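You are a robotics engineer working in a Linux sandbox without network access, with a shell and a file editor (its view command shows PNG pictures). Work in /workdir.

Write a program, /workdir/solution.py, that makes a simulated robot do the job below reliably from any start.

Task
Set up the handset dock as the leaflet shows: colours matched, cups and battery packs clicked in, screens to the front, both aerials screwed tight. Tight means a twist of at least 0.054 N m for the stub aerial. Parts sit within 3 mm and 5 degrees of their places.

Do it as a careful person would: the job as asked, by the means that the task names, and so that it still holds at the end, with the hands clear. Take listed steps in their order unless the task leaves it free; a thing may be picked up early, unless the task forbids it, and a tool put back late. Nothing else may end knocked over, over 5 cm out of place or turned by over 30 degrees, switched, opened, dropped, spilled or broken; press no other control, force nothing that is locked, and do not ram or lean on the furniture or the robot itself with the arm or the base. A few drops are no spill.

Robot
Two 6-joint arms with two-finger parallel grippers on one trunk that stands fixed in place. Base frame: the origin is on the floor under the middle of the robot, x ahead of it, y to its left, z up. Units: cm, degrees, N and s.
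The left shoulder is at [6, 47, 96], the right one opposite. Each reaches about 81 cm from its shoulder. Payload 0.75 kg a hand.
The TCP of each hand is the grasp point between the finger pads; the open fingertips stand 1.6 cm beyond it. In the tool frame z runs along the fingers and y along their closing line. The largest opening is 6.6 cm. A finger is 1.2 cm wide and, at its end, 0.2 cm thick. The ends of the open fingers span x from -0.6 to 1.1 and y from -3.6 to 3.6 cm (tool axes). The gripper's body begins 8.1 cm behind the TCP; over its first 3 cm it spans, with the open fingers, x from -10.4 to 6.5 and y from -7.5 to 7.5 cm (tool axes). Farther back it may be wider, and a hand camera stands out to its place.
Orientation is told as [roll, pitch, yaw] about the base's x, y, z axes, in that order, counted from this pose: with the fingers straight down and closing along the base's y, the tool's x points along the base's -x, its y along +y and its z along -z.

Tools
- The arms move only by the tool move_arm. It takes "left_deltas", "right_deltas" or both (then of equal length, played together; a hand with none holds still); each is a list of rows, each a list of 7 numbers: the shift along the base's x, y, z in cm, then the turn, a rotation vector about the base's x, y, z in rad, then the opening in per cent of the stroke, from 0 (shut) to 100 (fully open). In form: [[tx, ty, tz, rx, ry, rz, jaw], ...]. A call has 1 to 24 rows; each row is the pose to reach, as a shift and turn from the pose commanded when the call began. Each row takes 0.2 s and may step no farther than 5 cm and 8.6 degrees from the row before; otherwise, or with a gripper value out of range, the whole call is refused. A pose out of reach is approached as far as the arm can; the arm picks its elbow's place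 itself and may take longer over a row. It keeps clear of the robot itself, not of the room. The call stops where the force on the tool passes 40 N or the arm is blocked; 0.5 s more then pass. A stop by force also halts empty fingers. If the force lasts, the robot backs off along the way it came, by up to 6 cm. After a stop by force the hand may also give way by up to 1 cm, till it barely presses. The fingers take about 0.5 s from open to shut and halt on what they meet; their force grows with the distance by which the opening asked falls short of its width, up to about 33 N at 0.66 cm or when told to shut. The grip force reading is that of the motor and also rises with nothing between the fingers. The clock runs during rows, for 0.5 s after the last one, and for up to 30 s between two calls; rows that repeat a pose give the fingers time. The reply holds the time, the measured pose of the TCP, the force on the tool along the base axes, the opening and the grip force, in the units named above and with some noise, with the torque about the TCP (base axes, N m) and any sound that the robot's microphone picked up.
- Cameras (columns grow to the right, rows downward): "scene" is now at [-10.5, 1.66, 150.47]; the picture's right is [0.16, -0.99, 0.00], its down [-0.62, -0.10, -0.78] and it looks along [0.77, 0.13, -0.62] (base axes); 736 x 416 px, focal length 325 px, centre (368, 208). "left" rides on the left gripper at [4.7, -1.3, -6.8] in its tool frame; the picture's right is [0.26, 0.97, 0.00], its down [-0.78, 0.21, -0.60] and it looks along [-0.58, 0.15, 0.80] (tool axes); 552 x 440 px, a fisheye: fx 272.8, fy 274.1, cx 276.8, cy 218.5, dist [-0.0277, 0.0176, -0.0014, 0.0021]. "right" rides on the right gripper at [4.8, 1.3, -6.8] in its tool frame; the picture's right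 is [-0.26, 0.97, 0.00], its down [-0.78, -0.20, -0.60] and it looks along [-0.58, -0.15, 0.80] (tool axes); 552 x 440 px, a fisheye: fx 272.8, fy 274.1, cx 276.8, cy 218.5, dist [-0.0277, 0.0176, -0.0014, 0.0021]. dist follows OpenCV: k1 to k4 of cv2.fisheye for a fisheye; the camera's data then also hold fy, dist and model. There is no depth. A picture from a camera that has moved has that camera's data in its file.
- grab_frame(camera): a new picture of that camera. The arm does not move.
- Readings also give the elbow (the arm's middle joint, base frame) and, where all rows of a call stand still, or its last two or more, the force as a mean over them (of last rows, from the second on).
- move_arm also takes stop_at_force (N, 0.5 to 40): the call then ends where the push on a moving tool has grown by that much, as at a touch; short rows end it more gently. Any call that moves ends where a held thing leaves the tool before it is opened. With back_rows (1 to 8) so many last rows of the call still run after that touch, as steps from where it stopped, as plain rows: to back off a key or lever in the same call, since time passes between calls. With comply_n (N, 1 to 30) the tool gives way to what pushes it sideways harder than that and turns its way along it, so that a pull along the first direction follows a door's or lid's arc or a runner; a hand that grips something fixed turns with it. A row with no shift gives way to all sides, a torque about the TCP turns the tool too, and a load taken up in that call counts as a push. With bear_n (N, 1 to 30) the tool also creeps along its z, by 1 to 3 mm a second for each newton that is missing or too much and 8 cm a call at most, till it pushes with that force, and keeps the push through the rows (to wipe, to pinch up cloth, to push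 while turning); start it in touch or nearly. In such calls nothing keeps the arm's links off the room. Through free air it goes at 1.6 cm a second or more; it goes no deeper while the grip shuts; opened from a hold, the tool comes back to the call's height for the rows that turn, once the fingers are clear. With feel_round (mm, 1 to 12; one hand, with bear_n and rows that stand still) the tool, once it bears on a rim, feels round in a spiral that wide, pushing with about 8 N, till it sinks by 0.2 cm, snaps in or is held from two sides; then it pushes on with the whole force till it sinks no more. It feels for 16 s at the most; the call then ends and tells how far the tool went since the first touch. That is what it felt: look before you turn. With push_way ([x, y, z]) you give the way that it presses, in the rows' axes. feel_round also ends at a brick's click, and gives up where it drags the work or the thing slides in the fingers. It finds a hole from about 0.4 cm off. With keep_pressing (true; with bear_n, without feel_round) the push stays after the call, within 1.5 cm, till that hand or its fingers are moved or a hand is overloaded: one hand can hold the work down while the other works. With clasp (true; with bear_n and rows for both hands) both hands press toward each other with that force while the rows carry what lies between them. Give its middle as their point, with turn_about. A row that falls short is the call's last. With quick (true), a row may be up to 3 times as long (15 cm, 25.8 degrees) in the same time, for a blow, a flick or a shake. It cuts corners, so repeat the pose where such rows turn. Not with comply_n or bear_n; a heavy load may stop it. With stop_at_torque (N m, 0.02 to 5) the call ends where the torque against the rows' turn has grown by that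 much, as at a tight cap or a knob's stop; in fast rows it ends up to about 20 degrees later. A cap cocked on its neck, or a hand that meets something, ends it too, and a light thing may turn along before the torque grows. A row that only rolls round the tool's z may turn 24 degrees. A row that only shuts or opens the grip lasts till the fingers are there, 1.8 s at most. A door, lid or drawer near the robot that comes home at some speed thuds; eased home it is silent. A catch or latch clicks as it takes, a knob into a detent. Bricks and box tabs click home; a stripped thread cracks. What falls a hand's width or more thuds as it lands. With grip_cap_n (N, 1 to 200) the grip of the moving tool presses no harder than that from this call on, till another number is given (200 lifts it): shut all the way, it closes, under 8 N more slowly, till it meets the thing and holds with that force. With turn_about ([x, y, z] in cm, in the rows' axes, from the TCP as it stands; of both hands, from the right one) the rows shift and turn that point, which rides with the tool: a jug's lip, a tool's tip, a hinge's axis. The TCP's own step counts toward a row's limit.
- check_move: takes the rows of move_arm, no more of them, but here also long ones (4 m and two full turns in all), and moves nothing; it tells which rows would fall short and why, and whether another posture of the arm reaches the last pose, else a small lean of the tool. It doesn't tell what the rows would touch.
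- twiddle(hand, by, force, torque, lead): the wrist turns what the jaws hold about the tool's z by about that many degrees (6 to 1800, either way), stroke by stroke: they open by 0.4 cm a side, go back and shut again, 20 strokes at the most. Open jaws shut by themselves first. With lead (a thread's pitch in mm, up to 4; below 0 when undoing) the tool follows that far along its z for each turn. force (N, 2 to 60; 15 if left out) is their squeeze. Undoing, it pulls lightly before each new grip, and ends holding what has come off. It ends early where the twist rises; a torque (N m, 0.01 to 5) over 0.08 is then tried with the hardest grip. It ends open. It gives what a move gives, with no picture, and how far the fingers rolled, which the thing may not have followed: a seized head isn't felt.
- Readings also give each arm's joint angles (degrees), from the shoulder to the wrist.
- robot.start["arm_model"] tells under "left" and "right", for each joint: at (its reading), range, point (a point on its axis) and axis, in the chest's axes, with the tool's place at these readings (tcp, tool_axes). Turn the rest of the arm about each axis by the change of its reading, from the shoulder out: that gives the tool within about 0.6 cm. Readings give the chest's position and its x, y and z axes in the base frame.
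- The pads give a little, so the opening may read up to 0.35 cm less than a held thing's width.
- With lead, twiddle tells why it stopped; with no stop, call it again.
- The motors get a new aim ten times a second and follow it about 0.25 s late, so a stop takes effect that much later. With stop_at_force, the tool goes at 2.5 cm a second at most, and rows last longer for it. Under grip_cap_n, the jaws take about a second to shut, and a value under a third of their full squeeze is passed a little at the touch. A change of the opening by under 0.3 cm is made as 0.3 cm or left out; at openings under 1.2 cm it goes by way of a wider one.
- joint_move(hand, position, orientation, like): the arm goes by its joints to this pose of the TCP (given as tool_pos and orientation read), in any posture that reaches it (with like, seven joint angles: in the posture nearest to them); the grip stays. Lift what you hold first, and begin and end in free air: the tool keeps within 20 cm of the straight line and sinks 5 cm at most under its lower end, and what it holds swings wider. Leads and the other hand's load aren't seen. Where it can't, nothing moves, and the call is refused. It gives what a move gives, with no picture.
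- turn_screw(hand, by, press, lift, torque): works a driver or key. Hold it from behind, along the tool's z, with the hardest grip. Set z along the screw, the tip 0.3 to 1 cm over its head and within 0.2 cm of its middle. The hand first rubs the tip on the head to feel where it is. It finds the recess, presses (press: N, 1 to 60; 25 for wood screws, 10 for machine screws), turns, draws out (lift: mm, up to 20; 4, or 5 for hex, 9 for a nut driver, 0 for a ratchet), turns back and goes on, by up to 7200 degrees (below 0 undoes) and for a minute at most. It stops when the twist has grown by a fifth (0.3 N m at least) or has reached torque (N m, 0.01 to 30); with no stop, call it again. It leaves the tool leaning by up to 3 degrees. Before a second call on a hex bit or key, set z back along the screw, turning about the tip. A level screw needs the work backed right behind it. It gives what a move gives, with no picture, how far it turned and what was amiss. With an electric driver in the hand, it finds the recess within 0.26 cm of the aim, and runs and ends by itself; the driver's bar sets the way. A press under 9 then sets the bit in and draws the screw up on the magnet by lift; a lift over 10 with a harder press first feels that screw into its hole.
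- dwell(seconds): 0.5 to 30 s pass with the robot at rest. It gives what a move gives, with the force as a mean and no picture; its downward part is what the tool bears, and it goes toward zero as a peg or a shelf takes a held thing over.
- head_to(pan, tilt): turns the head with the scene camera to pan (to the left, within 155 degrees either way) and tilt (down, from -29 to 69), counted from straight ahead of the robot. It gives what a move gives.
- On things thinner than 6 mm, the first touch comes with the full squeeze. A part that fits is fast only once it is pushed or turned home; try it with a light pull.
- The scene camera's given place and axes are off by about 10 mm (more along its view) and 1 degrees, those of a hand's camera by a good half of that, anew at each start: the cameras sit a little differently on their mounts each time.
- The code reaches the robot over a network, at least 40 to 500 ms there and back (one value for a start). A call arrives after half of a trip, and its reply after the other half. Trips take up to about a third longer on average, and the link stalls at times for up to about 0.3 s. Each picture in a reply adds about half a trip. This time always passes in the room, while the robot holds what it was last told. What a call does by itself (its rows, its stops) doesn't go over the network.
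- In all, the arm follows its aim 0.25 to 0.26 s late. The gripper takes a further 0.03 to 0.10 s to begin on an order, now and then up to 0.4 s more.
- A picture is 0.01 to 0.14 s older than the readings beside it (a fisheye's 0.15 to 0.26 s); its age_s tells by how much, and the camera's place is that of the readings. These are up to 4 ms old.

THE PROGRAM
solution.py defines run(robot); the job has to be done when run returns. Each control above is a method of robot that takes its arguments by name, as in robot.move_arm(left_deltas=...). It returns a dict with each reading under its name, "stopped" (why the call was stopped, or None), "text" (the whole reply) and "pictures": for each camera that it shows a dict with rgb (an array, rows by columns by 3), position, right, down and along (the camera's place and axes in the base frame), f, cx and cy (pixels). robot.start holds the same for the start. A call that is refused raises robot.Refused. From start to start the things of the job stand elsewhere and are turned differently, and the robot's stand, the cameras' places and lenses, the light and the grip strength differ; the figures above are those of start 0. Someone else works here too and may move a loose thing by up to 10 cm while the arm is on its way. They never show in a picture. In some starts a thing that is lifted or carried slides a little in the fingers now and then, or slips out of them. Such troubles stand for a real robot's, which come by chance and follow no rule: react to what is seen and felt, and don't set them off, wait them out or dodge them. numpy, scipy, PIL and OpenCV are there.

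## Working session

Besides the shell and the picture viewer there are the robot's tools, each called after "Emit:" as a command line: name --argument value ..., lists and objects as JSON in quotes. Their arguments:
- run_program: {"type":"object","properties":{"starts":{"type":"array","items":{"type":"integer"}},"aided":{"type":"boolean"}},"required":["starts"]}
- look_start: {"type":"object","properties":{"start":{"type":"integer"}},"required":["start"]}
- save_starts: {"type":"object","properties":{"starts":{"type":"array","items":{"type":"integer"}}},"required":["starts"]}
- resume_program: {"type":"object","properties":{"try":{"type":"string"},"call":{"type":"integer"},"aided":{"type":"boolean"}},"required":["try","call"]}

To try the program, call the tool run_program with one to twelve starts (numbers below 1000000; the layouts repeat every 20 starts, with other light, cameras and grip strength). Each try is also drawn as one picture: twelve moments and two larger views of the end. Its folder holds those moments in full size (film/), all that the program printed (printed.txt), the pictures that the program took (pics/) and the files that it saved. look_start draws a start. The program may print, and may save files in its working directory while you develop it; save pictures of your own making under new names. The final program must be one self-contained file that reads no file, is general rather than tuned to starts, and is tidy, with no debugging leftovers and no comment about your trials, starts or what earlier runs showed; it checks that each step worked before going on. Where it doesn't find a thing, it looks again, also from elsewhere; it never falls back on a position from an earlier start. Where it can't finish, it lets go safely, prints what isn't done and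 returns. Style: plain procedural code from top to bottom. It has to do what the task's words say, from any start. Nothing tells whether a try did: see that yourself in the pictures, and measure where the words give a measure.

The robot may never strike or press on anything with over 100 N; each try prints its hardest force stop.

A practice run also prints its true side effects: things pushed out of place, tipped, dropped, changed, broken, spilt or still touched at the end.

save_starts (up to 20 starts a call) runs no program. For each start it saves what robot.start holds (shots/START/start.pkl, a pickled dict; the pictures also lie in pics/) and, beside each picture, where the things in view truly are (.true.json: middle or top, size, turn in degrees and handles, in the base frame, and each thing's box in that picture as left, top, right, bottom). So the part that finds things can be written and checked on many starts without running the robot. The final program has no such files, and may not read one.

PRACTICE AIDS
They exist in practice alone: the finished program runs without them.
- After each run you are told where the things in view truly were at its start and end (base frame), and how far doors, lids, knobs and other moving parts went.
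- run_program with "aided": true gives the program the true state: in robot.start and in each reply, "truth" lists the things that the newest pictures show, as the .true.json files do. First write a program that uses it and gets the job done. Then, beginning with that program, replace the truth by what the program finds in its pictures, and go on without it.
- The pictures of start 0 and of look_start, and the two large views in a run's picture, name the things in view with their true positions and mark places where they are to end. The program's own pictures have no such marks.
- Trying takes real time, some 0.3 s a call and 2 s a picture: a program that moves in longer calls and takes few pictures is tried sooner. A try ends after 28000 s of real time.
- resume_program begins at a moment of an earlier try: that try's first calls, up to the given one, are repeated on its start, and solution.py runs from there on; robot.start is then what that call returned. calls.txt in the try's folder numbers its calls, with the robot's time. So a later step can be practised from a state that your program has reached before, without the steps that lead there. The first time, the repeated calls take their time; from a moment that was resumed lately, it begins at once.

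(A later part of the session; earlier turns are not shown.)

Emit:
run_program --starts '[412,413,414,415,416,417,418,419,1000,2007,3009,4005]'

```text
start 412: the program ran to its end; ended at 2121 s after 1153 calls; force stops 0; side effects: none; picture: runs/039_start412/film.png
truly, at the start (base frame, cm): blue handset middle [49.0, 26.5, 76.9], turned -88.0 degrees; blue stylus middle [36.2, -39.9, 81.0], turned -90.0 degrees; green handset middle [49.0, 35.0, 76.9], turned -92.0 degrees; green stylus middle [36.2, -28.9, 81.0], turned -90.0 degrees; yellow handset middle [49.0, 18.0, 76.9], turned -89.0 degrees; yellow stylus middle [36.2, -34.4, 81.0], turned -90.0 degrees; blue cup middle [53.0, -39.0, 77.7], turned -86.0 degrees; battery pack middle [34.5, 21.0, 76.5], turned -93.0 degrees; green cup middle [53.0, -28.5, 77.7], turned -93.0 degrees; battery pack middle [33.7, 11.6, 76.5], turned 77.0 degrees; yellow cup middle [43.5, -33.1, 77.7], turned 179.0 degrees; battery pack middle [34.5, 5.0, 76.5], turned -86.0 degrees; stub aerial middle [43.5, -26.5, 80.2], turned -90.0 degrees; stub aerial middle [43.5, -42.5, 80.2], turned -90.0 degrees; charging dock middle [46.5, -4.0, 77.6], turned -90.0 degrees; dock board middle [43.0, -4.0, 76.4], turned -90.0 degrees
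truly, at the end (base frame, cm): blue handset middle [44.5, 7.2, 85.1], turned 94.0 degrees; blue stylus middle [41.2, 1.9, 81.3], turned 3.0 degrees; green handset middle [45.2, -2.8, 85.1], turned 94.0 degrees; green stylus middle [41.9, -8.1, 81.3], turned -43.0 degrees; yellow handset middle [45.9, -12.7, 85.1], turned 94.0 degrees; yellow stylus middle [42.5, -18.0, 81.3], turned -33.0 degrees; blue cup middle [44.5, 7.2, 79.9], turned -86.0 degrees; battery pack middle [46.5, -2.7, 85.8], turned 94.0 degrees; green cup middle [45.2, -2.8, 79.9], turned -86.0 degrees; yellow cup middle [45.9, -12.8, 79.9], turned -86.0 degrees; battery pack middle [47.2, -12.6, 85.8], turned 94.0 degrees; stub aerial middle [48.6, 11.3, 83.4], turned -111.0 degrees; stub aerial middle [50.6, -18.3, 83.4], turned 12.0 degrees; teal t-shirt middle [37.1, -63.6, 78.7], its own corners (two of the hem, then the upper outer ends) [[37.0, -71.6, 75.2], [35.9, -64.2, 75.1], [46.4, -58.7, 75.1], [28.8, -69.0, 75.1]], the middle of its top edge [38.4, -55.2, 75.5], 19% lying open; washcloth middle [58.0, -59.8, 77.2], its own corners [[56.9, -64.6, 75.3], [64.1, -55.8, 75.3], [54.6, -57.7, 78.9], [48.7, -66.8, 75.3]], 28% lying open
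truly, parts that move: left drawer of the table slides from 0 (shut) to 310 (open) mm: 0 at the start, 0 to 0 on the way, 0 at the end; right drawer of the table slides from 0 (shut) to 310 (open) mm: 0 at the start, 0 to 0 on the way, 0 at the end
The styli lean by 1.5 degrees at most.
The left aerial took a twist of about 0.13 N m.
The right aerial took a twist of about 0.07 N m.
The styli lean by 1.7 degrees at most.
The dock is set up.

start 413: the program ran to its end; ended at 2700 s after 1032 calls; force stops 1, the hardest at 40 N; side effects: none; picture: runs/039_start413/film.png
truly, at the start (base frame, cm): blue handset middle [49.0, 26.5, 76.9], turned -88.0 degrees; blue stylus middle [36.2, -39.9, 81.0], turned -90.0 degrees; green handset middle [49.0, 35.0, 76.9], turned -92.0 degrees; green stylus middle [36.2, -28.9, 81.0], turned -90.0 degrees; yellow handset middle [49.0, 18.0, 76.9], turned -89.0 degrees; yellow stylus middle [36.2, -34.4, 81.0], turned -90.0 degrees; blue cup middle [53.0, -39.0, 77.7], turned -86.0 degrees; battery pack middle [34.5, 21.0, 76.5], turned -93.0 degrees; green cup middle [53.0, -28.5, 77.7], turned -93.0 degrees; battery pack middle [34.5, 13.0, 76.5], turned -88.0 degrees; yellow cup middle [45.8, -34.3, 77.7], turned -112.0 degrees; battery pack middle [34.5, 5.0, 76.5], turned -86.0 degrees; stub aerial middle [43.5, -26.5, 80.2], turned -90.0 degrees; stub aerial middle [43.5, -42.5, 80.2], turned -90.0 degrees; charging dock middle [46.5, -4.0, 77.6], turned -90.0 degrees; dock board middle [43.0, -4.0, 76.4], turned -90.0 degrees
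truly, at the end (base frame, cm): blue handset middle [49.1, 26.5, 76.9], turned -88.0 degrees; blue stylus middle [36.3, -39.8, 81.0], turned -91.0 degrees; green handset middle [52.5, 35.5, 76.9], turned -84.0 degrees; green stylus middle [36.3, -28.8, 81.0], turned -91.0 degrees; yellow handset middle [49.1, 18.0, 76.9], turned -89.0 degrees; yellow stylus middle [36.3, -34.3, 81.0], turned -91.0 degrees; blue cup middle [53.0, -39.0, 77.7], turned -86.0 degrees; battery pack middle [34.6, 21.0, 76.5], turned -93.0 degrees; green cup middle [53.0, -28.5, 77.7], turned -93.0 degrees; battery pack middle [34.6, 13.0, 76.5], turned -88.0 degrees; yellow cup middle [45.8, -34.3, 77.7], turned -112.0 degrees; battery pack middle [34.5, 5.0, 76.5], turned -86.0 degrees; stub aerial middle [43.5, -26.5, 80.2], turned -90.0 degrees; stub aerial middle [43.5, -42.5, 80.2], turned -90.0 degrees; teal t-shirt middle [37.1, -63.6, 78.7], its own corners (two of the hem, then the upper outer ends) [[37.0, -71.6, 75.2], [35.9, -64.2, 75.1], [46.4, -58.7, 75.1], [28.8, -69.0, 75.1]], the middle of its top edge [38.4, -55.2, 75.5], 19% lying open; washcloth middle [58.0, -59.8, 77.2], its own corners [[56.9, -64.6, 75.3], [64.1, -55.8, 75.3], [54.6, -57.7, 78.9], [48.7, -66.8, 75.3]], 28% lying open
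truly, parts that move: right drawer of the table slides from 0 (shut) to 310 (open) mm: 0 at the start, 0 to 0 on the way, 0 at the end; left drawer of the table slides from 0 (shut) to 310 (open) mm: 0 at the start, 0 to 0 on the way, 0 at the end
At 167 s: looking for the blue cup
At 420 s: looking for the green cup
At 506 s: looking for the pack 1
At 613 s: looking for the pack 2
At 649 s: looking for the pack 3
At 775 s: looking for the green cup
At 1008 s: looking for the green cup
At 1029 s: looking for the green cup
At 1090 s: looking for the green cup
At 1148 s: looking for the green cup
At 1167 s: looking for the green cup
At 1220 s: stopped in row 1 (left hand): the force on the tool passed its limit at 40 N (the readings are from after the stop); the commanded pose is now the measured one
At 1248 s: looking for the green cup
At 1282 s: looking for the green cup
At 1323 s: looking for the green cup
At 1380 s: looking for the green cup
At 1693 s: looking for the green cup
At 1734 s: looking for the green cup
At 1868 s: looking for the green cup
At 2040 s: looking for the green cup
Not done: the green cup, the blue cup, the yellow cup, the green handset, the blue handset, the yellow handset, the blue handset's pack, the yellow handset's pack, the green handset's pack, putting the dock back, checking the green cup, checking the blue cup, checking the yellow cup, the green stylus, the yellow stylus, the blue stylus, setting the styli upright, the left aerial, the right aerial, checking the styli

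start 414: the program ran to its end; ended at 3093 s after 1701 calls; force stops 0; side effects: none; picture: runs/039_start414/film.png
truly, at the start (base frame, cm): blue handset middle [59.0, 26.5, 76.9], turned -88.0 degrees; blue stylus middle [46.2, -39.9, 81.0], turned -90.0 degrees; green handset middle [59.0, 35.0, 76.9], turned -92.0 degrees; green stylus middle [46.2, -28.9, 81.0], turned -90.0 degrees; yellow handset middle [59.0, 18.0, 76.9], turned -89.0 degrees; yellow stylus middle [46.2, -34.4, 81.0], turned -90.0 degrees; blue cup middle [63.2, -40.8, 77.7], turned 136.0 degrees; battery pack middle [44.5, 21.0, 76.5], turned -93.0 degrees; green cup middle [63.0, -28.5, 77.7], turned -93.0 degrees; battery pack middle [44.5, 13.0, 76.5], turned -88.0 degrees; yellow cup middle [54.5, -34.5, 77.7], turned -88.0 degrees; battery pack middle [44.5, 5.0, 76.5], turned -86.0 degrees; stub aerial middle [53.5, -26.5, 80.2], turned -90.0 degrees; stub aerial middle [53.5, -42.5, 80.2], turned -90.0 degrees; dock board middle [53.0, -4.0, 76.4], turned -90.0 degrees; charging dock middle [56.5, -4.0, 77.6], turned -90.0 degrees
truly, at the end (base frame, cm): blue handset middle [57.4, 7.0, 85.1], turned 92.0 degrees; blue stylus middle [54.0, 1.9, 81.3], turned -33.0 degrees; green handset middle [57.7, -2.9, 85.1], turned 92.0 degrees; green stylus middle [54.3, -8.1, 81.3], turned -55.0 degrees; yellow handset middle [58.1, -12.9, 85.1], turned 92.0 degrees; yellow stylus middle [54.7, -18.0, 81.3], turned -100.0 degrees; blue cup middle [57.4, 7.0, 79.9], turned -88.0 degrees; battery pack middle [59.0, -2.9, 85.8], turned 92.0 degrees; green cup middle [57.8, -3.0, 79.9], turned -88.0 degrees; battery pack middle [58.7, 7.0, 85.8], turned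 92.0 degrees; yellow cup middle [58.1, -12.9, 79.9], turned -88.0 degrees; battery pack middle [59.4, -12.8, 85.8], turned 92.0 degrees; stub aerial middle [61.7, 11.0, 83.4], turned -64.0 degrees; stub aerial middle [62.7, -18.6, 83.4], turned 36.0 degrees; teal t-shirt middle [47.1, -63.6, 78.7], its own corners (two of the hem, then the upper outer ends) [[47.0, -71.6, 75.2], [45.9, -64.2, 75.1], [56.4, -58.7, 75.1], [38.8, -69.0, 75.1]], the middle of its top edge [48.4, -55.3, 75.5], 19% lying open
truly, parts that move: left drawer of the table slides from 0 (shut) to 310 (open) mm: 0 at the start, 0 to 0 on the way, 0 at the end; right drawer of the table slides from 0 (shut) to 310 (open) mm: 0 at the start, 0 to 0 on the way, 0 at the end; brown mailer left front ear turns from 90 (shut) to 0 (open) degrees: -0 at the start, -0 to -0 on the way, -0 at the end
At 715 s: stopped in row 4 (left hand): the held thing left the tool; the commanded pose is now the measured one
At 715 s: the pack 3 has left the fingers
At 725 s: looking for the pack 3
At 1348 s: stopped in row 5 (left hand): the arm was blocked; the commanded pose is now the measured one
The styli lean by 0.6 degrees at most.
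The left aerial took a twist of about 0.14 N m.
The right aerial took a twist of about 0.14 N m.
The styli lean by 0.9 degrees at most.
The dock is set up.

start 415: the program ran to its end; ended at 2350 s after 1212 calls; force stops 0; side effects: none; picture: runs/039_start415/film.png
truly, at the start (base frame, cm): blue handset middle [49.0, 36.5, 76.9], turned -88.0 degrees; blue stylus middle [36.2, -29.9, 81.0], turned -90.0 degrees; green handset middle [49.0, 45.0, 76.9], turned -92.0 degrees; green stylus middle [36.2, -18.9, 81.0], turned -90.0 degrees; yellow handset middle [49.0, 28.0, 76.9], turned -89.0 degrees; yellow stylus middle [36.2, -24.4, 81.0], turned -90.0 degrees; blue cup middle [52.7, -31.4, 77.7], turned -150.0 degrees; battery pack middle [34.5, 31.0, 76.5], turned -93.0 degrees; green cup middle [53.0, -18.5, 77.7], turned -93.0 degrees; battery pack middle [32.7, 22.4, 76.5], turned 54.0 degrees; yellow cup middle [43.5, -25.7, 77.7], turned 19.0 degrees; battery pack middle [34.5, 15.0, 76.5], turned -86.0 degrees; stub aerial middle [43.5, -16.5, 80.2], turned -90.0 degrees; stub aerial middle [43.5, -32.5, 80.2], turned -90.0 degrees; charging dock middle [46.5, 6.0, 77.6], turned -90.0 degrees; dock board middle [43.0, 6.0, 76.4], turned -90.0 degrees
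truly, at the end (base frame, cm): blue handset middle [46.4, 17.1, 85.1], turned 90.0 degrees; blue stylus middle [42.7, 12.1, 81.3], turned -18.0 degrees; green handset middle [46.3, 7.0, 85.1], turned 90.0 degrees; green stylus middle [42.7, 2.1, 81.3], turned -58.0 degrees; yellow handset middle [46.3, -2.9, 85.1], turned 90.0 degrees; yellow stylus middle [42.7, -8.0, 81.3], turned -8.0 degrees; blue cup middle [46.4, 17.0, 79.9], turned -90.0 degrees; green cup middle [46.4, 7.0, 79.9], turned -90.0 degrees; yellow cup middle [46.3, -3.0, 79.9], turned -90.0 degrees; battery pack middle [47.6, -2.9, 85.8], turned 90.0 degrees; stub aerial middle [50.7, -8.8, 83.4], turned -64.0 degrees; teal t-shirt middle [37.1, -53.6, 78.7], its own corners (two of the hem, then the upper outer ends) [[37.1, -61.6, 75.2], [36.0, -54.2, 75.1], [46.5, -48.7, 75.1], [28.9, -59.0, 75.1]], the middle of its top edge [38.4, -45.2, 75.5], 19% lying open; washcloth middle [58.0, -49.8, 77.2], its own corners [[56.9, -54.6, 75.3], [64.1, -45.8, 75.3], [54.6, -47.7, 78.9], [48.7, -56.8, 75.3]], 28% lying open
truly, parts that move: left drawer of the table slides from 0 (shut) to 310 (open) mm: 0 at the start, 0 to 0 on the way, 0 at the end; right drawer of the table slides from 0 (shut) to 310 (open) mm: 0 at the start, 0 to 0 on the way, 0 at the end
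At 148 s: looking for the blue cup
The styli lean by 1.1 degrees at most.
The left aerial took a twist of about 0.09 N m.
The right aerial took a twist of about 0.12 N m.
The styli lean by 0.5 degrees at most.
The dock is set up.

start 416: the program ran to its end; ended at 2538 s after 1389 calls; force stops 0; side effects: none; picture: runs/039_start416/film.png
truly, at the start (base frame, cm): blue handset middle [49.0, 36.5, 76.9], turned -88.0 degrees; blue stylus middle [36.2, -29.9, 81.0], turned -90.0 degrees; green handset middle [49.0, 45.0, 76.9], turned -92.0 degrees; green stylus middle [36.2, -18.9, 81.0], turned -90.0 degrees; yellow handset middle [49.0, 28.0, 76.9], turned -89.0 degrees; yellow stylus middle [36.2, -24.4, 81.0], turned -90.0 degrees; blue cup middle [53.0, -29.0, 77.7], turned -86.0 degrees; battery pack middle [34.5, 31.0, 76.5], turned -93.0 degrees; green cup middle [53.0, -18.5, 77.7], turned -93.0 degrees; battery pack middle [34.5, 23.0, 76.5], turned -88.0 degrees; yellow cup middle [44.5, -24.5, 77.7], turned -88.0 degrees; battery pack middle [34.5, 15.0, 76.5], turned -86.0 degrees; stub aerial middle [43.5, -16.5, 80.2], turned -90.0 degrees; stub aerial middle [43.5, -32.5, 80.2], turned -90.0 degrees; dock board middle [43.0, 6.0, 76.4], turned -90.0 degrees; charging dock middle [46.5, 6.0, 77.6], turned -90.0 degrees
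truly, at the end (base frame, cm): blue handset middle [46.3, 17.0, 85.1], turned 91.0 degrees; blue stylus middle [42.9, 11.9, 81.3], turned -11.0 degrees; green handset middle [46.4, 7.0, 85.1], turned 91.0 degrees; green stylus middle [42.7, 1.9, 81.3], turned -67.0 degrees; yellow handset middle [46.4, -3.0, 85.1], turned 90.0 degrees; yellow stylus middle [42.9, -8.1, 81.3], turned -80.0 degrees; blue cup middle [46.3, 17.0, 79.9], turned -89.0 degrees; battery pack middle [47.7, 7.0, 85.8], turned 91.0 degrees; green cup middle [46.3, 7.0, 79.9], turned -89.0 degrees; yellow cup middle [46.4, -3.0, 79.9], turned -90.0 degrees; battery pack middle [47.7, -3.0, 85.8], turned 90.0 degrees; stub aerial middle [50.6, 20.8, 83.4], turned -136.0 degrees; stub aerial middle [50.9, -8.8, 83.4], turned -67.0 degrees; teal t-shirt middle [37.1, -53.6, 78.7], its own corners (two of the hem, then the upper outer ends) [[37.0, -61.6, 75.2], [36.0, -54.2, 75.1], [46.4, -48.7, 75.1], [28.8, -59.0, 75.1]], the middle of its top edge [38.4, -45.2, 75.5], 19% lying open; washcloth middle [58.0, -49.8, 77.2], its own corners [[56.9, -54.6, 75.3], [64.1, -45.8, 75.3], [54.6, -47.7, 78.9], [48.7, -56.8, 75.3]], 28% lying open
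truly, parts that move: left drawer of the table slides from 0 (shut) to 310 (open) mm: 0 at the start, 0 to 0 on the way, 0 at the end; right drawer of the table slides from 0 (shut) to 310 (open) mm: 0 at the start, 0 to 0 on the way, 0 at the end
At 138 s: looking for the blue stylus
At 307 s: stopped in row 5 (right hand): the held thing left the tool; the commanded pose is now the measured one
At 320 s: the blue cup is set aside for a new grasp
The styli lean by 1.6 degrees at most.
The left aerial took a twist of about 0.10 N m.
The right aerial took a twist of about 0.03 N m.
The styli lean by 3.3 degrees at most.
The dock is set up.

start 417: the program ran to its end; ended at 2316 s after 1184 calls; force stops 0; side effects: none; picture: runs/039_start417/film.png
truly, at the start (base frame, cm): blue handset middle [49.0, 26.5, 76.9], turned -88.0 degrees; blue stylus middle [36.2, -39.9, 81.0], turned -90.0 degrees; green handset middle [49.0, 35.0, 76.9], turned -92.0 degrees; green stylus middle [36.2, -28.9, 81.0], turned -90.0 degrees; yellow handset middle [49.0, 18.0, 76.9], turned -89.0 degrees; yellow stylus middle [36.2, -34.4, 81.0], turned -90.0 degrees; blue cup middle [53.1, -37.3, 77.7], turned 83.0 degrees; battery pack middle [34.5, 21.0, 76.5], turned -93.0 degrees; green cup middle [53.0, -28.5, 77.7], turned -93.0 degrees; battery pack middle [33.1, 13.4, 76.5], turned -90.0 degrees; yellow cup middle [44.5, -34.5, 77.7], turned -88.0 degrees; battery pack middle [34.5, 5.0, 76.5], turned -86.0 degrees; stub aerial middle [43.5, -26.5, 80.2], turned -90.0 degrees; stub aerial middle [43.5, -42.5, 80.2], turned -90.0 degrees; dock board middle [43.0, -4.0, 76.4], turned -90.0 degrees; charging dock middle [46.5, -4.0, 77.6], turned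 -90.0 degrees
truly, at the end (base frame, cm): blue handset middle [45.5, 7.2, 85.1], turned 92.0 degrees; blue stylus middle [42.0, 2.0, 81.3], turned 4.0 degrees; green handset middle [45.9, -2.8, 85.1], turned 93.0 degrees; green stylus middle [42.5, -8.0, 81.3], turned -54.0 degrees; yellow handset middle [46.3, -12.8, 85.1], turned 92.0 degrees; yellow stylus middle [42.9, -18.0, 81.3], turned -76.0 degrees; blue cup middle [45.5, 7.2, 79.9], turned -88.0 degrees; battery pack middle [47.2, -2.8, 85.8], turned 93.0 degrees; green cup middle [45.9, -2.8, 79.9], turned -87.0 degrees; battery pack middle [46.8, 7.2, 85.8], turned 92.0 degrees; yellow cup middle [46.3, -12.8, 79.9], turned -88.0 degrees; battery pack middle [47.6, -12.7, 85.8], turned 92.0 degrees; stub aerial middle [49.7, 11.1, 83.4], turned -57.0 degrees; stub aerial middle [50.9, -18.4, 83.4], turned -26.0 degrees; teal t-shirt middle [37.1, -63.6, 78.7], its own corners (two of the hem, then the upper outer ends) [[37.0, -71.6, 75.2], [35.9, -64.2, 75.1], [46.4, -58.7, 75.1], [28.8, -69.0, 75.1]], the middle of its top edge [38.4, -55.2, 75.5], 19% lying open; washcloth middle [58.0, -59.8, 77.2], its own corners [[56.9, -64.6, 75.3], [64.1, -55.8, 75.3], [54.6, -57.7, 78.9], [48.7, -66.8, 75.3]], 28% lying open
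truly, parts that move: left drawer of the table slides from 0 (shut) to 310 (open) mm: 0 at the start, 0 to 0 on the way, 0 at the end; right drawer of the table slides from 0 (shut) to 310 (open) mm: 0 at the start, 0 to 0 on the way, 0 at the end
The styli lean by 2.1 degrees at most.
The left aerial took a twist of about 0.23 N m.
The right aerial took a twist of about 0.14 N m.
The styli lean by 0.9 degrees at most.
The dock is set up.

start 418: the program ran to its end; ended at 2010 s after 1015 calls; force stops 0; side effects: none; picture: runs/039_start418/film.png
truly, at the start (base frame, cm): blue handset middle [44.0, 31.5, 76.9], turned -88.0 degrees; blue stylus middle [31.2, -34.9, 81.0], turned -90.0 degrees; green handset middle [44.0, 40.0, 76.9], turned -92.0 degrees; green stylus middle [31.2, -23.9, 81.0], turned -90.0 degrees; yellow handset middle [44.0, 23.0, 76.9], turned -89.0 degrees; yellow stylus middle [31.2, -29.4, 81.0], turned -90.0 degrees; blue cup middle [48.0, -34.0, 77.7], turned -86.0 degrees; battery pack middle [29.5, 26.0, 76.5], turned -93.0 degrees; green cup middle [48.0, -23.5, 77.7], turned -93.0 degrees; battery pack middle [29.5, 18.0, 76.5], turned -88.0 degrees; yellow cup middle [39.5, -29.5, 77.7], turned -88.0 degrees; battery pack middle [29.5, 10.0, 76.5], turned -86.0 degrees; stub aerial middle [38.5, -21.5, 80.2], turned -90.0 degrees; stub aerial middle [38.5, -37.5, 80.2], turned -90.0 degrees; charging dock middle [41.5, 1.0, 77.6], turned -90.0 degrees; dock board middle [38.0, 1.0, 76.4], turned -90.0 degrees
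truly, at the end (base frame, cm): blue handset middle [41.4, 12.0, 85.1], turned 90.0 degrees; blue stylus middle [37.8, 7.0, 81.3], turned 9.0 degrees; green handset middle [41.4, 2.1, 85.1], turned 90.0 degrees; green stylus middle [37.8, -3.0, 81.3], turned -79.0 degrees; yellow handset middle [41.5, -7.9, 85.1], turned 90.0 degrees; yellow stylus middle [37.9, -13.0, 81.3], turned 70.0 degrees; blue cup middle [41.4, 12.1, 79.9], turned -90.0 degrees; green cup middle [41.4, 2.1, 79.9], turned -90.0 degrees; battery pack middle [42.7, 12.0, 85.8], turned 90.0 degrees; yellow cup middle [41.5, -7.9, 79.9], turned -90.0 degrees; battery pack middle [42.8, -7.9, 85.8], turned 90.0 degrees; stub aerial middle [45.8, 15.9, 83.4], turned -171.0 degrees; stub aerial middle [45.9, -13.7, 83.4], turned -11.0 degrees; teal t-shirt middle [32.1, -58.6, 78.7], its own corners (two of the hem, then the upper outer ends) [[32.1, -66.6, 75.2], [31.0, -59.2, 75.1], [41.5, -53.7, 75.1], [23.9, -64.0, 75.1]], the middle of its top edge [33.4, -50.2, 75.5], 19% lying open; washcloth middle [53.0, -54.8, 77.2], its own corners [[51.9, -59.6, 75.3], [59.1, -50.8, 75.3], [49.6, -52.7, 78.9], [43.7, -61.8, 75.3]], 28% lying open
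The styli lean by 1.8 degrees at most.
The left aerial took a twist of about 0.09 N m.
The right aerial took a twist of about 0.12 N m.
The styli lean by 0.8 degrees at most.
The dock is set up.

start 419: the program ran to its end; ended at 2776 s after 1489 calls; force stops 0; side effects: none; picture: runs/039_start419/film.png
truly, at the start (base frame, cm): blue handset middle [44.0, 31.5, 76.9], turned -88.0 degrees; blue stylus middle [31.2, -34.9, 81.0], turned -90.0 degrees; green handset middle [44.0, 40.0, 76.9], turned -92.0 degrees; green stylus middle [31.2, -23.9, 81.0], turned -90.0 degrees; yellow handset middle [44.0, 23.0, 76.9], turned -89.0 degrees; yellow stylus middle [31.2, -29.4, 81.0], turned -90.0 degrees; blue cup middle [48.0, -37.2, 77.7], turned -114.0 degrees; battery pack middle [29.5, 26.0, 76.5], turned -93.0 degrees; green cup middle [48.0, -23.5, 77.7], turned -93.0 degrees; battery pack middle [29.5, 18.0, 76.5], turned -88.0 degrees; yellow cup middle [39.7, -31.0, 77.7], turned 54.0 degrees; battery pack middle [29.5, 10.0, 76.5], turned -86.0 degrees; stub aerial middle [38.5, -21.5, 80.2], turned -90.0 degrees; stub aerial middle [38.5, -37.5, 80.2], turned -90.0 degrees; charging dock middle [41.5, 1.0, 77.6], turned -90.0 degrees; dock board middle [38.0, 1.0, 76.4], turned -90.0 degrees
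truly, at the end (base frame, cm): blue handset middle [41.6, 12.2, 85.1], turned 89.0 degrees; blue stylus middle [37.9, 7.1, 81.3], turned 11.0 degrees; green handset middle [41.5, 2.2, 85.1], turned 90.0 degrees; green stylus middle [38.0, -2.9, 81.3], turned -36.0 degrees; yellow handset middle [41.4, -7.8, 85.1], turned 90.0 degrees; yellow stylus middle [37.9, -12.8, 81.3], turned -35.0 degrees; blue cup middle [41.6, 12.2, 79.9], turned -90.0 degrees; battery pack middle [42.8, 2.2, 85.8], turned 90.0 degrees; green cup middle [41.5, 2.2, 79.9], turned -90.0 degrees; yellow cup middle [41.5, -7.8, 79.9], turned -90.0 degrees; battery pack middle [42.7, -7.8, 85.8], turned 90.0 degrees; stub aerial middle [45.8, -13.7, 83.4], turned -16.0 degrees; teal t-shirt middle [32.1, -58.6, 78.7], its own corners (two of the hem, then the upper outer ends) [[32.0, -66.6, 75.2], [31.0, -59.2, 75.1], [41.4, -53.7, 75.1], [23.8, -64.0, 75.1]], the middle of its top edge [33.4, -50.2, 75.5], 19% lying open; washcloth middle [53.0, -54.8, 77.2], its own corners [[51.9, -59.6, 75.3], [59.1, -50.8, 75.3], [49.6, -52.7, 78.9], [43.7, -61.8, 75.3]], 28% lying open
The styli lean by 1.9 degrees at most.
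The left aerial took a twist of about 0.09 N m.
The right aerial took a twist of about 0.11 N m.
The styli lean by 0.5 degrees at most.
The dock is set up.

start 1000: the program ran to its end; ended at 2779 s after 1652 calls; force stops 0; side effects: none; picture: runs/039_start1000/film.png
truly, at the start (base frame, cm): blue handset middle [59.0, 31.5, 76.9], turned -88.0 degrees; blue stylus middle [46.2, -34.9, 81.0], turned -90.0 degrees; green handset middle [59.0, 40.0, 76.9], turned -92.0 degrees; green stylus middle [46.2, -23.9, 81.0], turned -90.0 degrees; yellow handset middle [59.0, 23.0, 76.9], turned -89.0 degrees; yellow stylus middle [46.2, -29.4, 81.0], turned -90.0 degrees; blue cup middle [63.0, -34.0, 77.7], turned -86.0 degrees; battery pack middle [44.5, 26.0, 76.5], turned -93.0 degrees; green cup middle [63.0, -23.5, 77.7], turned -93.0 degrees; battery pack middle [44.5, 18.0, 76.5], turned -88.0 degrees; yellow cup middle [54.5, -29.5, 77.7], turned -88.0 degrees; battery pack middle [44.5, 10.0, 76.5], turned -86.0 degrees; stub aerial middle [53.5, -21.5, 80.2], turned -90.0 degrees; stub aerial middle [53.5, -37.5, 80.2], turned -90.0 degrees; dock board middle [53.0, 1.0, 76.4], turned -90.0 degrees; charging dock middle [56.5, 1.0, 77.6], turned -90.0 degrees
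truly, at the end (base frame, cm): blue handset middle [56.8, 10.8, 85.1], turned 92.0 degrees; blue stylus middle [53.4, 5.7, 81.3], turned -121.0 degrees; green handset middle [57.2, 0.9, 85.1], turned 92.0 degrees; green stylus middle [53.9, -4.4, 81.3], turned -53.0 degrees; yellow handset middle [57.7, -9.1, 85.1], turned 93.0 degrees; yellow stylus middle [54.3, -14.4, 81.3], turned -76.0 degrees; blue cup middle [56.7, 10.8, 79.9], turned -87.0 degrees; battery pack middle [58.5, 0.9, 85.8], turned 92.0 degrees; green cup middle [57.2, 0.8, 79.9], turned -87.0 degrees; battery pack middle [58.1, 10.9, 85.8], turned 92.0 degrees; yellow cup middle [57.7, -9.1, 79.9], turned -87.0 degrees; battery pack middle [59.0, -9.0, 85.8], turned 93.0 degrees; stub aerial middle [60.9, 14.8, 83.4], turned -62.0 degrees; stub aerial middle [62.4, -14.7, 83.4], turned 27.0 degrees; teal t-shirt middle [47.1, -58.6, 78.7], its own corners (two of the hem, then the upper outer ends) [[47.0, -66.6, 75.2], [46.0, -59.2, 75.1], [56.4, -53.7, 75.1], [38.8, -64.0, 75.1]], the middle of its top edge [48.4, -50.3, 75.5], 19% lying open
truly, parts that move: left drawer of the table slides from 0 (shut) to 310 (open) mm: 0 at the start, 0 to 0 on the way, 0 at the end; right drawer of the table slides from 0 (shut) to 310 (open) mm: 0 at the start, 0 to 0 on the way, 0 at the end; brown mailer left front ear turns from 90 (shut) to 0 (open) degrees: -0 at the start, -0 to -0 on the way, -0 at the end
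At 432 s: stopped in row 1 (left hand): the held thing left the tool; the commanded pose is now the measured one
At 432 s: the pack 1 has left the fingers
At 439 s: looking for the pack 1
The styli lean by 0.6 degrees at most.
The left aerial took a twist of about 0.10 N m.
The right aerial took a twist of about 0.10 N m.
The styli lean by 0.8 degrees at most.
The dock is set up.

start 2007: the program ran to its end; ended at 2782 s after 1553 calls; force stops 0; side effects: none; picture: runs/039_start2007/film.png
truly, at the start (base frame, cm): blue handset middle [59.0, 31.5, 76.9], turned -88.0 degrees; blue stylus middle [46.2, -34.9, 81.0], turned -90.0 degrees; green handset middle [60.9, 39.2, 76.9], turned -83.0 degrees; green stylus middle [46.2, -23.9, 81.0], turned -90.0 degrees; yellow handset middle [59.0, 23.0, 76.9], turned -89.0 degrees; yellow stylus middle [46.2, -29.4, 81.0], turned -90.0 degrees; blue cup middle [62.0, -32.2, 77.7], turned -72.0 degrees; battery pack middle [43.6, 24.2, 76.5], turned 89.0 degrees; green cup middle [63.0, -23.5, 77.7], turned -93.0 degrees; battery pack middle [44.5, 18.0, 76.5], turned -88.0 degrees; yellow cup middle [54.5, -29.5, 77.7], turned -88.0 degrees; battery pack middle [44.5, 10.0, 76.5], turned -86.0 degrees; stub aerial middle [53.5, -21.5, 80.2], turned -90.0 degrees; stub aerial middle [53.5, -37.5, 80.2], turned -90.0 degrees; dock board middle [53.0, 1.0, 76.4], turned -90.0 degrees; charging dock middle [56.5, 1.0, 77.6], turned -90.0 degrees
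truly, at the end (base frame, cm): blue handset middle [56.1, 11.3, 85.1], turned 90.0 degrees; blue stylus middle [52.5, 6.3, 81.3], turned -25.0 degrees; green handset middle [56.1, 1.4, 85.1], turned 90.0 degrees; green stylus middle [52.5, -3.6, 81.3], turned -45.0 degrees; yellow handset middle [56.1, -8.6, 85.1], turned 90.0 degrees; yellow stylus middle [52.5, -13.7, 81.3], turned -69.0 degrees; blue cup middle [56.1, 11.3, 79.9], turned -90.0 degrees; battery pack middle [57.4, 1.4, 85.8], turned 90.0 degrees; green cup middle [56.1, 1.3, 79.9], turned -90.0 degrees; yellow cup middle [56.0, -8.7, 79.9], turned -90.0 degrees; battery pack middle [57.4, -8.6, 85.8], turned 90.0 degrees; stub aerial middle [60.5, 15.1, 83.4], turned -58.0 degrees; stub aerial middle [60.4, -14.5, 83.4], turned 34.0 degrees; teal t-shirt middle [47.1, -58.6, 78.7], its own corners (two of the hem, then the upper outer ends) [[47.1, -66.6, 75.2], [46.0, -59.2, 75.1], [56.5, -53.7, 75.1], [38.9, -64.0, 75.1]], the middle of its top edge [48.4, -50.2, 75.5], 19% lying open
truly, parts that move: left drawer of the table slides from 0 (shut) to 310 (open) mm: 0 at the start, 0 to 0 on the way, 0 at the end; right drawer of the table slides from 0 (shut) to 310 (open) mm: 0 at the start, 0 to 0 on the way, 0 at the end; brown mailer left front ear turns from 90 (shut) to 0 (open) degrees: -0 at the start, -0 to -0 on the way, -0 at the end
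At 681 s: stopped in row 4 (left hand): the held thing left the tool; the commanded pose is now the measured one
At 681 s: the blue handset has left the fingers
At 694 s: looking for the blue handset
The styli lean by 0.4 degrees at most.
The left aerial took a twist of about 0.14 N m.
The right aerial took a twist of about 0.09 N m.
The styli lean by 0.5 degrees at most.
The dock is set up.

start 3009: the program ran to its end; ended at 3323 s after 1687 calls; force stops 0; side effects: none; picture: runs/039_start3009/film.png
truly, at the start (base frame, cm): blue handset middle [59.0, 31.5, 76.9], turned -88.0 degrees; blue stylus middle [46.2, -34.9, 81.0], turned -90.0 degrees; green handset middle [57.9, 40.9, 76.9], turned 113.0 degrees; green stylus middle [46.2, -23.9, 81.0], turned -90.0 degrees; yellow handset middle [59.0, 23.0, 76.9], turned -89.0 degrees; yellow stylus middle [46.2, -29.4, 81.0], turned -90.0 degrees; blue cup middle [62.2, -33.3, 77.7], turned -124.0 degrees; battery pack middle [44.5, 26.0, 76.5], turned -93.0 degrees; green cup middle [63.0, -23.5, 77.7], turned -93.0 degrees; battery pack middle [44.5, 18.0, 76.5], turned -88.0 degrees; yellow cup middle [54.5, -29.5, 77.7], turned -88.0 degrees; battery pack middle [44.5, 10.0, 76.5], turned -86.0 degrees; stub aerial middle [53.5, -21.5, 80.2], turned -90.0 degrees; stub aerial middle [53.5, -37.5, 80.2], turned -90.0 degrees; charging dock middle [56.5, 1.0, 77.6], turned -90.0 degrees; dock board middle [53.0, 1.0, 76.4], turned -90.0 degrees
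truly, at the end (base frame, cm): blue handset middle [57.2, 12.1, 85.1], turned 94.0 degrees; blue stylus middle [54.0, 6.9, 81.3], turned -133.0 degrees; green handset middle [57.9, 2.3, 85.1], turned 95.0 degrees; green stylus middle [54.6, -3.3, 81.3], turned -74.0 degrees; yellow handset middle [58.8, -7.7, 85.1], turned 95.0 degrees; yellow stylus middle [55.6, -12.8, 81.3], turned -65.0 degrees; blue cup middle [57.1, 12.2, 79.9], turned -85.0 degrees; battery pack middle [59.2, 2.4, 85.8], turned 95.0 degrees; green cup middle [58.0, 2.2, 79.9], turned -85.0 degrees; battery pack middle [58.5, 12.2, 85.8], turned 94.0 degrees; yellow cup middle [58.9, -7.7, 79.9], turned -85.0 degrees; battery pack middle [60.1, -7.6, 85.8], turned 95.0 degrees; stub aerial middle [61.2, 16.4, 83.4], turned -54.0 degrees; stub aerial middle [63.8, -13.1, 83.4], turned 18.0 degrees; teal t-shirt middle [47.1, -58.6, 78.7], its own corners (two of the hem, then the upper outer ends) [[47.1, -66.6, 75.2], [46.0, -59.2, 75.1], [56.5, -53.7, 75.1], [38.9, -64.0, 75.1]], the middle of its top edge [48.4, -50.2, 75.5], 19% lying open
truly, parts that move: left drawer of the table slides from 0 (shut) to 310 (open) mm: 0 at the start, 0 to 0 on the way, 0 at the end; right drawer of the table slides from 0 (shut) to 310 (open) mm: 0 at the start, 0 to 0 on the way, 0 at the end; brown mailer left front ear turns from 90 (shut) to 0 (open) degrees: -0 at the start, -0 to -0 on the way, -0 at the end
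The styli lean by 2.5 degrees at most.
The left aerial took a twist of about 0.15 N m.
The right aerial took a twist of about 0.20 N m.
At 3206 s: looking for the green stylus
Not done: checking the styli

start 4005: the program ran to its end; ended at 2156 s after 1073 calls; force stops 0; side effects: none; picture: runs/039_start4005/film.png
truly, at the start (base frame, cm): blue handset middle [49.0, 36.5, 76.9], turned -88.0 degrees; blue stylus middle [36.2, -29.9, 81.0], turned -90.0 degrees; green handset middle [49.0, 45.0, 76.9], turned -92.0 degrees; green stylus middle [36.2, -18.9, 81.0], turned -90.0 degrees; yellow handset middle [49.0, 28.0, 76.9], turned -89.0 degrees; yellow stylus middle [36.2, -24.4, 81.0], turned -90.0 degrees; blue cup middle [53.0, -29.0, 77.7], turned -86.0 degrees; battery pack middle [33.5, 32.3, 76.5], turned 85.0 degrees; green cup middle [53.0, -18.5, 77.7], turned -93.0 degrees; battery pack middle [34.5, 23.0, 76.5], turned -88.0 degrees; yellow cup middle [43.9, -26.4, 77.7], turned 20.0 degrees; battery pack middle [34.5, 15.0, 76.5], turned -86.0 degrees; stub aerial middle [43.5, -16.5, 80.2], turned -90.0 degrees; stub aerial middle [43.5, -32.5, 80.2], turned -90.0 degrees; charging dock middle [46.5, 6.0, 77.6], turned -90.0 degrees; dock board middle [43.0, 6.0, 76.4], turned -90.0 degrees
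truly, at the end (base frame, cm): blue handset middle [46.4, 17.0, 85.1], turned 90.0 degrees; blue stylus middle [42.8, 11.9, 81.3], turned -15.0 degrees; green handset middle [46.4, 6.9, 85.1], turned 90.0 degrees; green stylus middle [42.8, 1.9, 81.3], turned -68.0 degrees; yellow handset middle [46.5, -3.0, 85.1], turned 90.0 degrees; yellow stylus middle [43.0, -8.1, 81.3], turned -67.0 degrees; blue cup middle [46.4, 16.9, 79.9], turned -90.0 degrees; battery pack middle [47.7, 6.9, 85.8], turned 90.0 degrees; green cup middle [46.4, 7.0, 79.9], turned -90.0 degrees; battery pack middle [47.7, 17.0, 85.8], turned 90.0 degrees; yellow cup middle [46.5, -3.0, 79.9], turned -90.0 degrees; battery pack middle [47.8, -3.0, 85.8], turned 90.0 degrees; stub aerial middle [51.0, -8.8, 83.4], turned -55.0 degrees; teal t-shirt middle [37.1, -53.6, 78.7], its own corners (two of the hem, then the upper outer ends) [[37.0, -61.6, 75.2], [36.0, -54.2, 75.1], [46.4, -48.7, 75.1], [28.8, -59.0, 75.1]], the middle of its top edge [38.4, -45.2, 75.5], 19% lying open; washcloth middle [58.0, -49.8, 77.2], its own corners [[56.9, -54.6, 75.3], [64.1, -45.8, 75.3], [54.6, -47.7, 78.9], [48.7, -56.8, 75.3]], 28% lying open
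truly, parts that move: left drawer of the table slides from 0 (shut) to 310 (open) mm: 0 at the start, 0 to 0 on the way, 0 at the end; right drawer of the table slides from 0 (shut) to 310 (open) mm: 0 at the start, 0 to 0 on the way, 0 at the end; brown mailer left front ear turns from 90 (shut) to 0 (open) degrees: -0 at the start, -0 to -0 on the way, -0 at the end
At 168 s: looking for the pack 2
The styli lean by 0.7 degrees at most.
The left aerial took a twist of about 0.17 N m.
The right aerial took a twist of about 0.14 N m.
The styli lean by 0.5 degrees at most.
The dock is set up.
```

View /workdir/runs/039_start413/film.png

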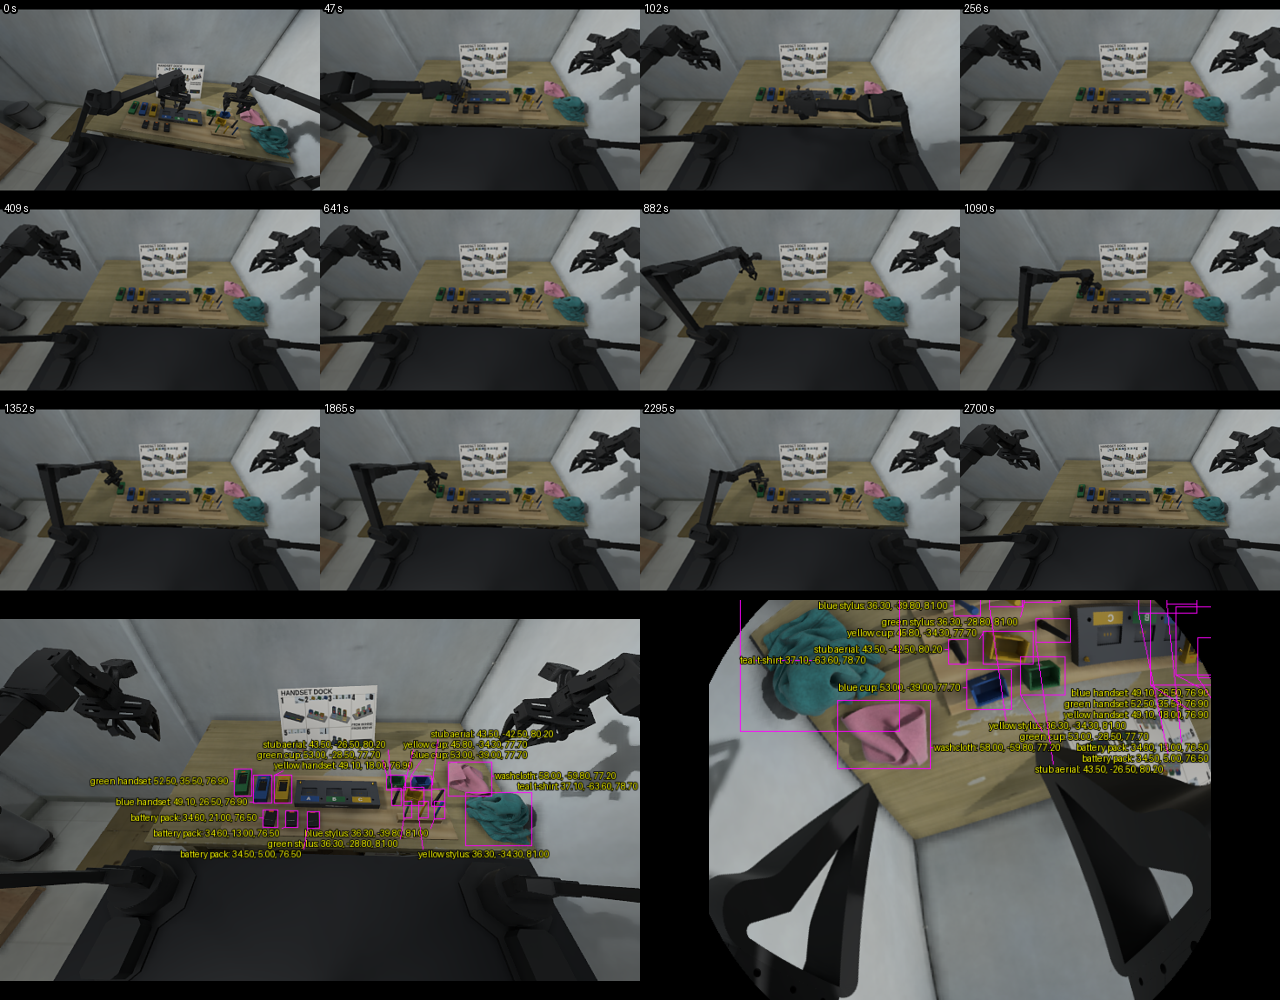

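```bash
cd /workdir; ls runs/039_start413/pics | grep png | sort -n | head -60 | tr '\n' ' '; ls dev
```

```text
000_left.png 000_right.png 000_scene.png 005_scene.png 008_left.png 010_left.png 013_left.png 018_left.png 021_left.png 023_left.png 026_left.png 028_left.png 031_left.png 034_left.png 036_left.png 039_left.png 042_left.png 045_left.png 049_right.png 053_right.png 056_right.png 059_right.png 061_right.png 065_right.png 068_right.png 070_right.png 073_right.png 075_right.png 078_right.png 080_right.png 083_right.png 085_right.png 090_right.png 092_right.png 096_left.png 099_right.png 103_left.png 106_right.png 109_right.png 112_left.png 116_right.png 120_left.png 123_right.png 126_right.png 128_right.png 131_right.png 133_right.png 136_right.png 139_left.png 144_right.png 149_left.png 152_right.png 154_right.png 158_left.png 161_right.png 164_left.png 168_right.png 171_right.png 173_right.png 175_right.png aer.py
aer2.py
arm0.py
back.py
base.py
cl.py
creep.py
crop.py
crops.py
cupgrasp.py
dk.py
drag2.py
dry.py
dry2.py
dry3.py
dry4.py
e1.py
e2.py
e3.py
e4.py
ed.py
fit1.py
flips.py
fnd.py
ids.py
kin.py
l.sh
last.py
lean.py
lg.sh
lib1.py
lint.py
mk.sh
mont.py
off.py
on.py
on2.py
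pic.py
pin.py
pin2.py
pin3.py
plot.py
rep.py
sag.py
servo.py
servo2.py
servo3.py
shapefit.py
shapes0.py
slid.py
slips.py
sm.py
srch.py
step.py
step2.py
stiff.py
stiff2.py
stops.py
strokes.py
sty.py
sty2.py
sty3.py
sup.py
surv.py
t1.py
tint.py
tru.py
tw2.py
twist.py
up.py
vis0.py
vis1.py
wrap.py
x1.py
x2.py
x3.py
x4.py
x5.py
z.py
```

```bash
cd /workdir && python3 - <<'E'
from PIL import Image, ImageDraw
fs='036_left 039_left 042_left 045_left 078_right 080_right 083_right 085_right 090_right 092_right 096_left 099_right'.split()
W,H=400,319
im=Image.new('RGB',(W*4,H*3))
for k,f in enumerate(fs):
    p=Image.open(f'runs/039_start413/pics/{f}.png').convert('RGB').resize((W,H))
    ImageDraw.Draw(p).text((4,4),f,fill='yellow')
    im.paste(p,(W*(k%4),H*(k//4)))
im.save('/tmp/v.png')
E
cat dev/surv.py; cat dev/tint.py | head -40; cat runs/039_start413/pics/078_right.json
```

```text
"""replay the survey's search of runs"""
import re
from off import *
for run in sys.argv[1:]:
    use(run);L=open(R['d']+'/log.txt').read()
    views=[int(x) for x in re.findall(r'^\[(\d+) \S+ \S+\] view',L,re.M)];end=int(re.search(r'^\[(\d+) \S+ \S+\] survey',L,re.M)[1])
    ids=[i for i in R['ids'] if views[0]<i<=end and i not in views]
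    old={m[0]:(float(m[1]),np.array(m[2].split(),float)) for m in re.findall(r'^   (\w+ \w+) (\d\.\d\d) \[(.*?)\]',L,re.M)}
    ps=[pic(i) for i in ids];state(ids[-1])
    out=[]
    for kind in ("handset", "cup", "stylus", "pack", "aerial"):
        for t in of_kind(kind):
            m=search(t,ps);o=[v for k,v in old.items() if (k==t['name'] or kind in('pack','aerial') and kind in k)]
            d=min([norm(centre(t)-v[1]) for v in o],default=-1) if m else -1
            out.append(f"{t['name'][0]}{kind[0]} {m:.2f}/{old.get(t['name'],[0])[0]:.2f} d{d:.1f}"+(f" t{np.degrees(np.arccos(where(t)[2,2])):.0f}" if kind=='stylus' and m else ''))
    print(run,len(ids),' | '.join(out))
import sys
from off import *
use(sys.argv[1]); name=sys.argv[2]; ims=[]
pal=np.array([(128,128,128),(0,0,255),(0,200,0),(255,255,0),(0,0,0),(255,120,0)],np.uint8)
for n in map(int,sys.argv[3:]):
    p=pic(n); t=THINGS[name]; tt=tints(p)
    q=pixels(p,centre(t)).astype(int)
    print(n,'match',colour_match([p],t),'light',LINK['light'],'px',np.exp(np.median(p['log'][q[1]-5:q[1]+5,q[0]-5:q[0]+5].reshape(-1,3),0)-LINK['light'])-10)
    ims+= [(255*(p['rgb']/255.)**0.7).astype(np.uint8), pal[tt]]
h=[np.hstack(ims[k:k+2]) for k in range(0,len(ims),2)]
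cv2.imwrite('/workdir/pics/m.png',np.vstack(h)[...,::-1])
{"position": [36.61, -17.94, 104.74], "right": [0.9539, -0.2963, 0.0471], "down": [-0.2908, -0.8739, 0.3897], "along": [-0.0743, -0.3854, -0.9198], "f": 272.8, "cx": 276.8, "cy": 218.5, "fy": 274.1, "dist": [-0.0277, 0.0176, -0.0014, 0.0021], "model": "fisheye", "age_s": 0.256}
```

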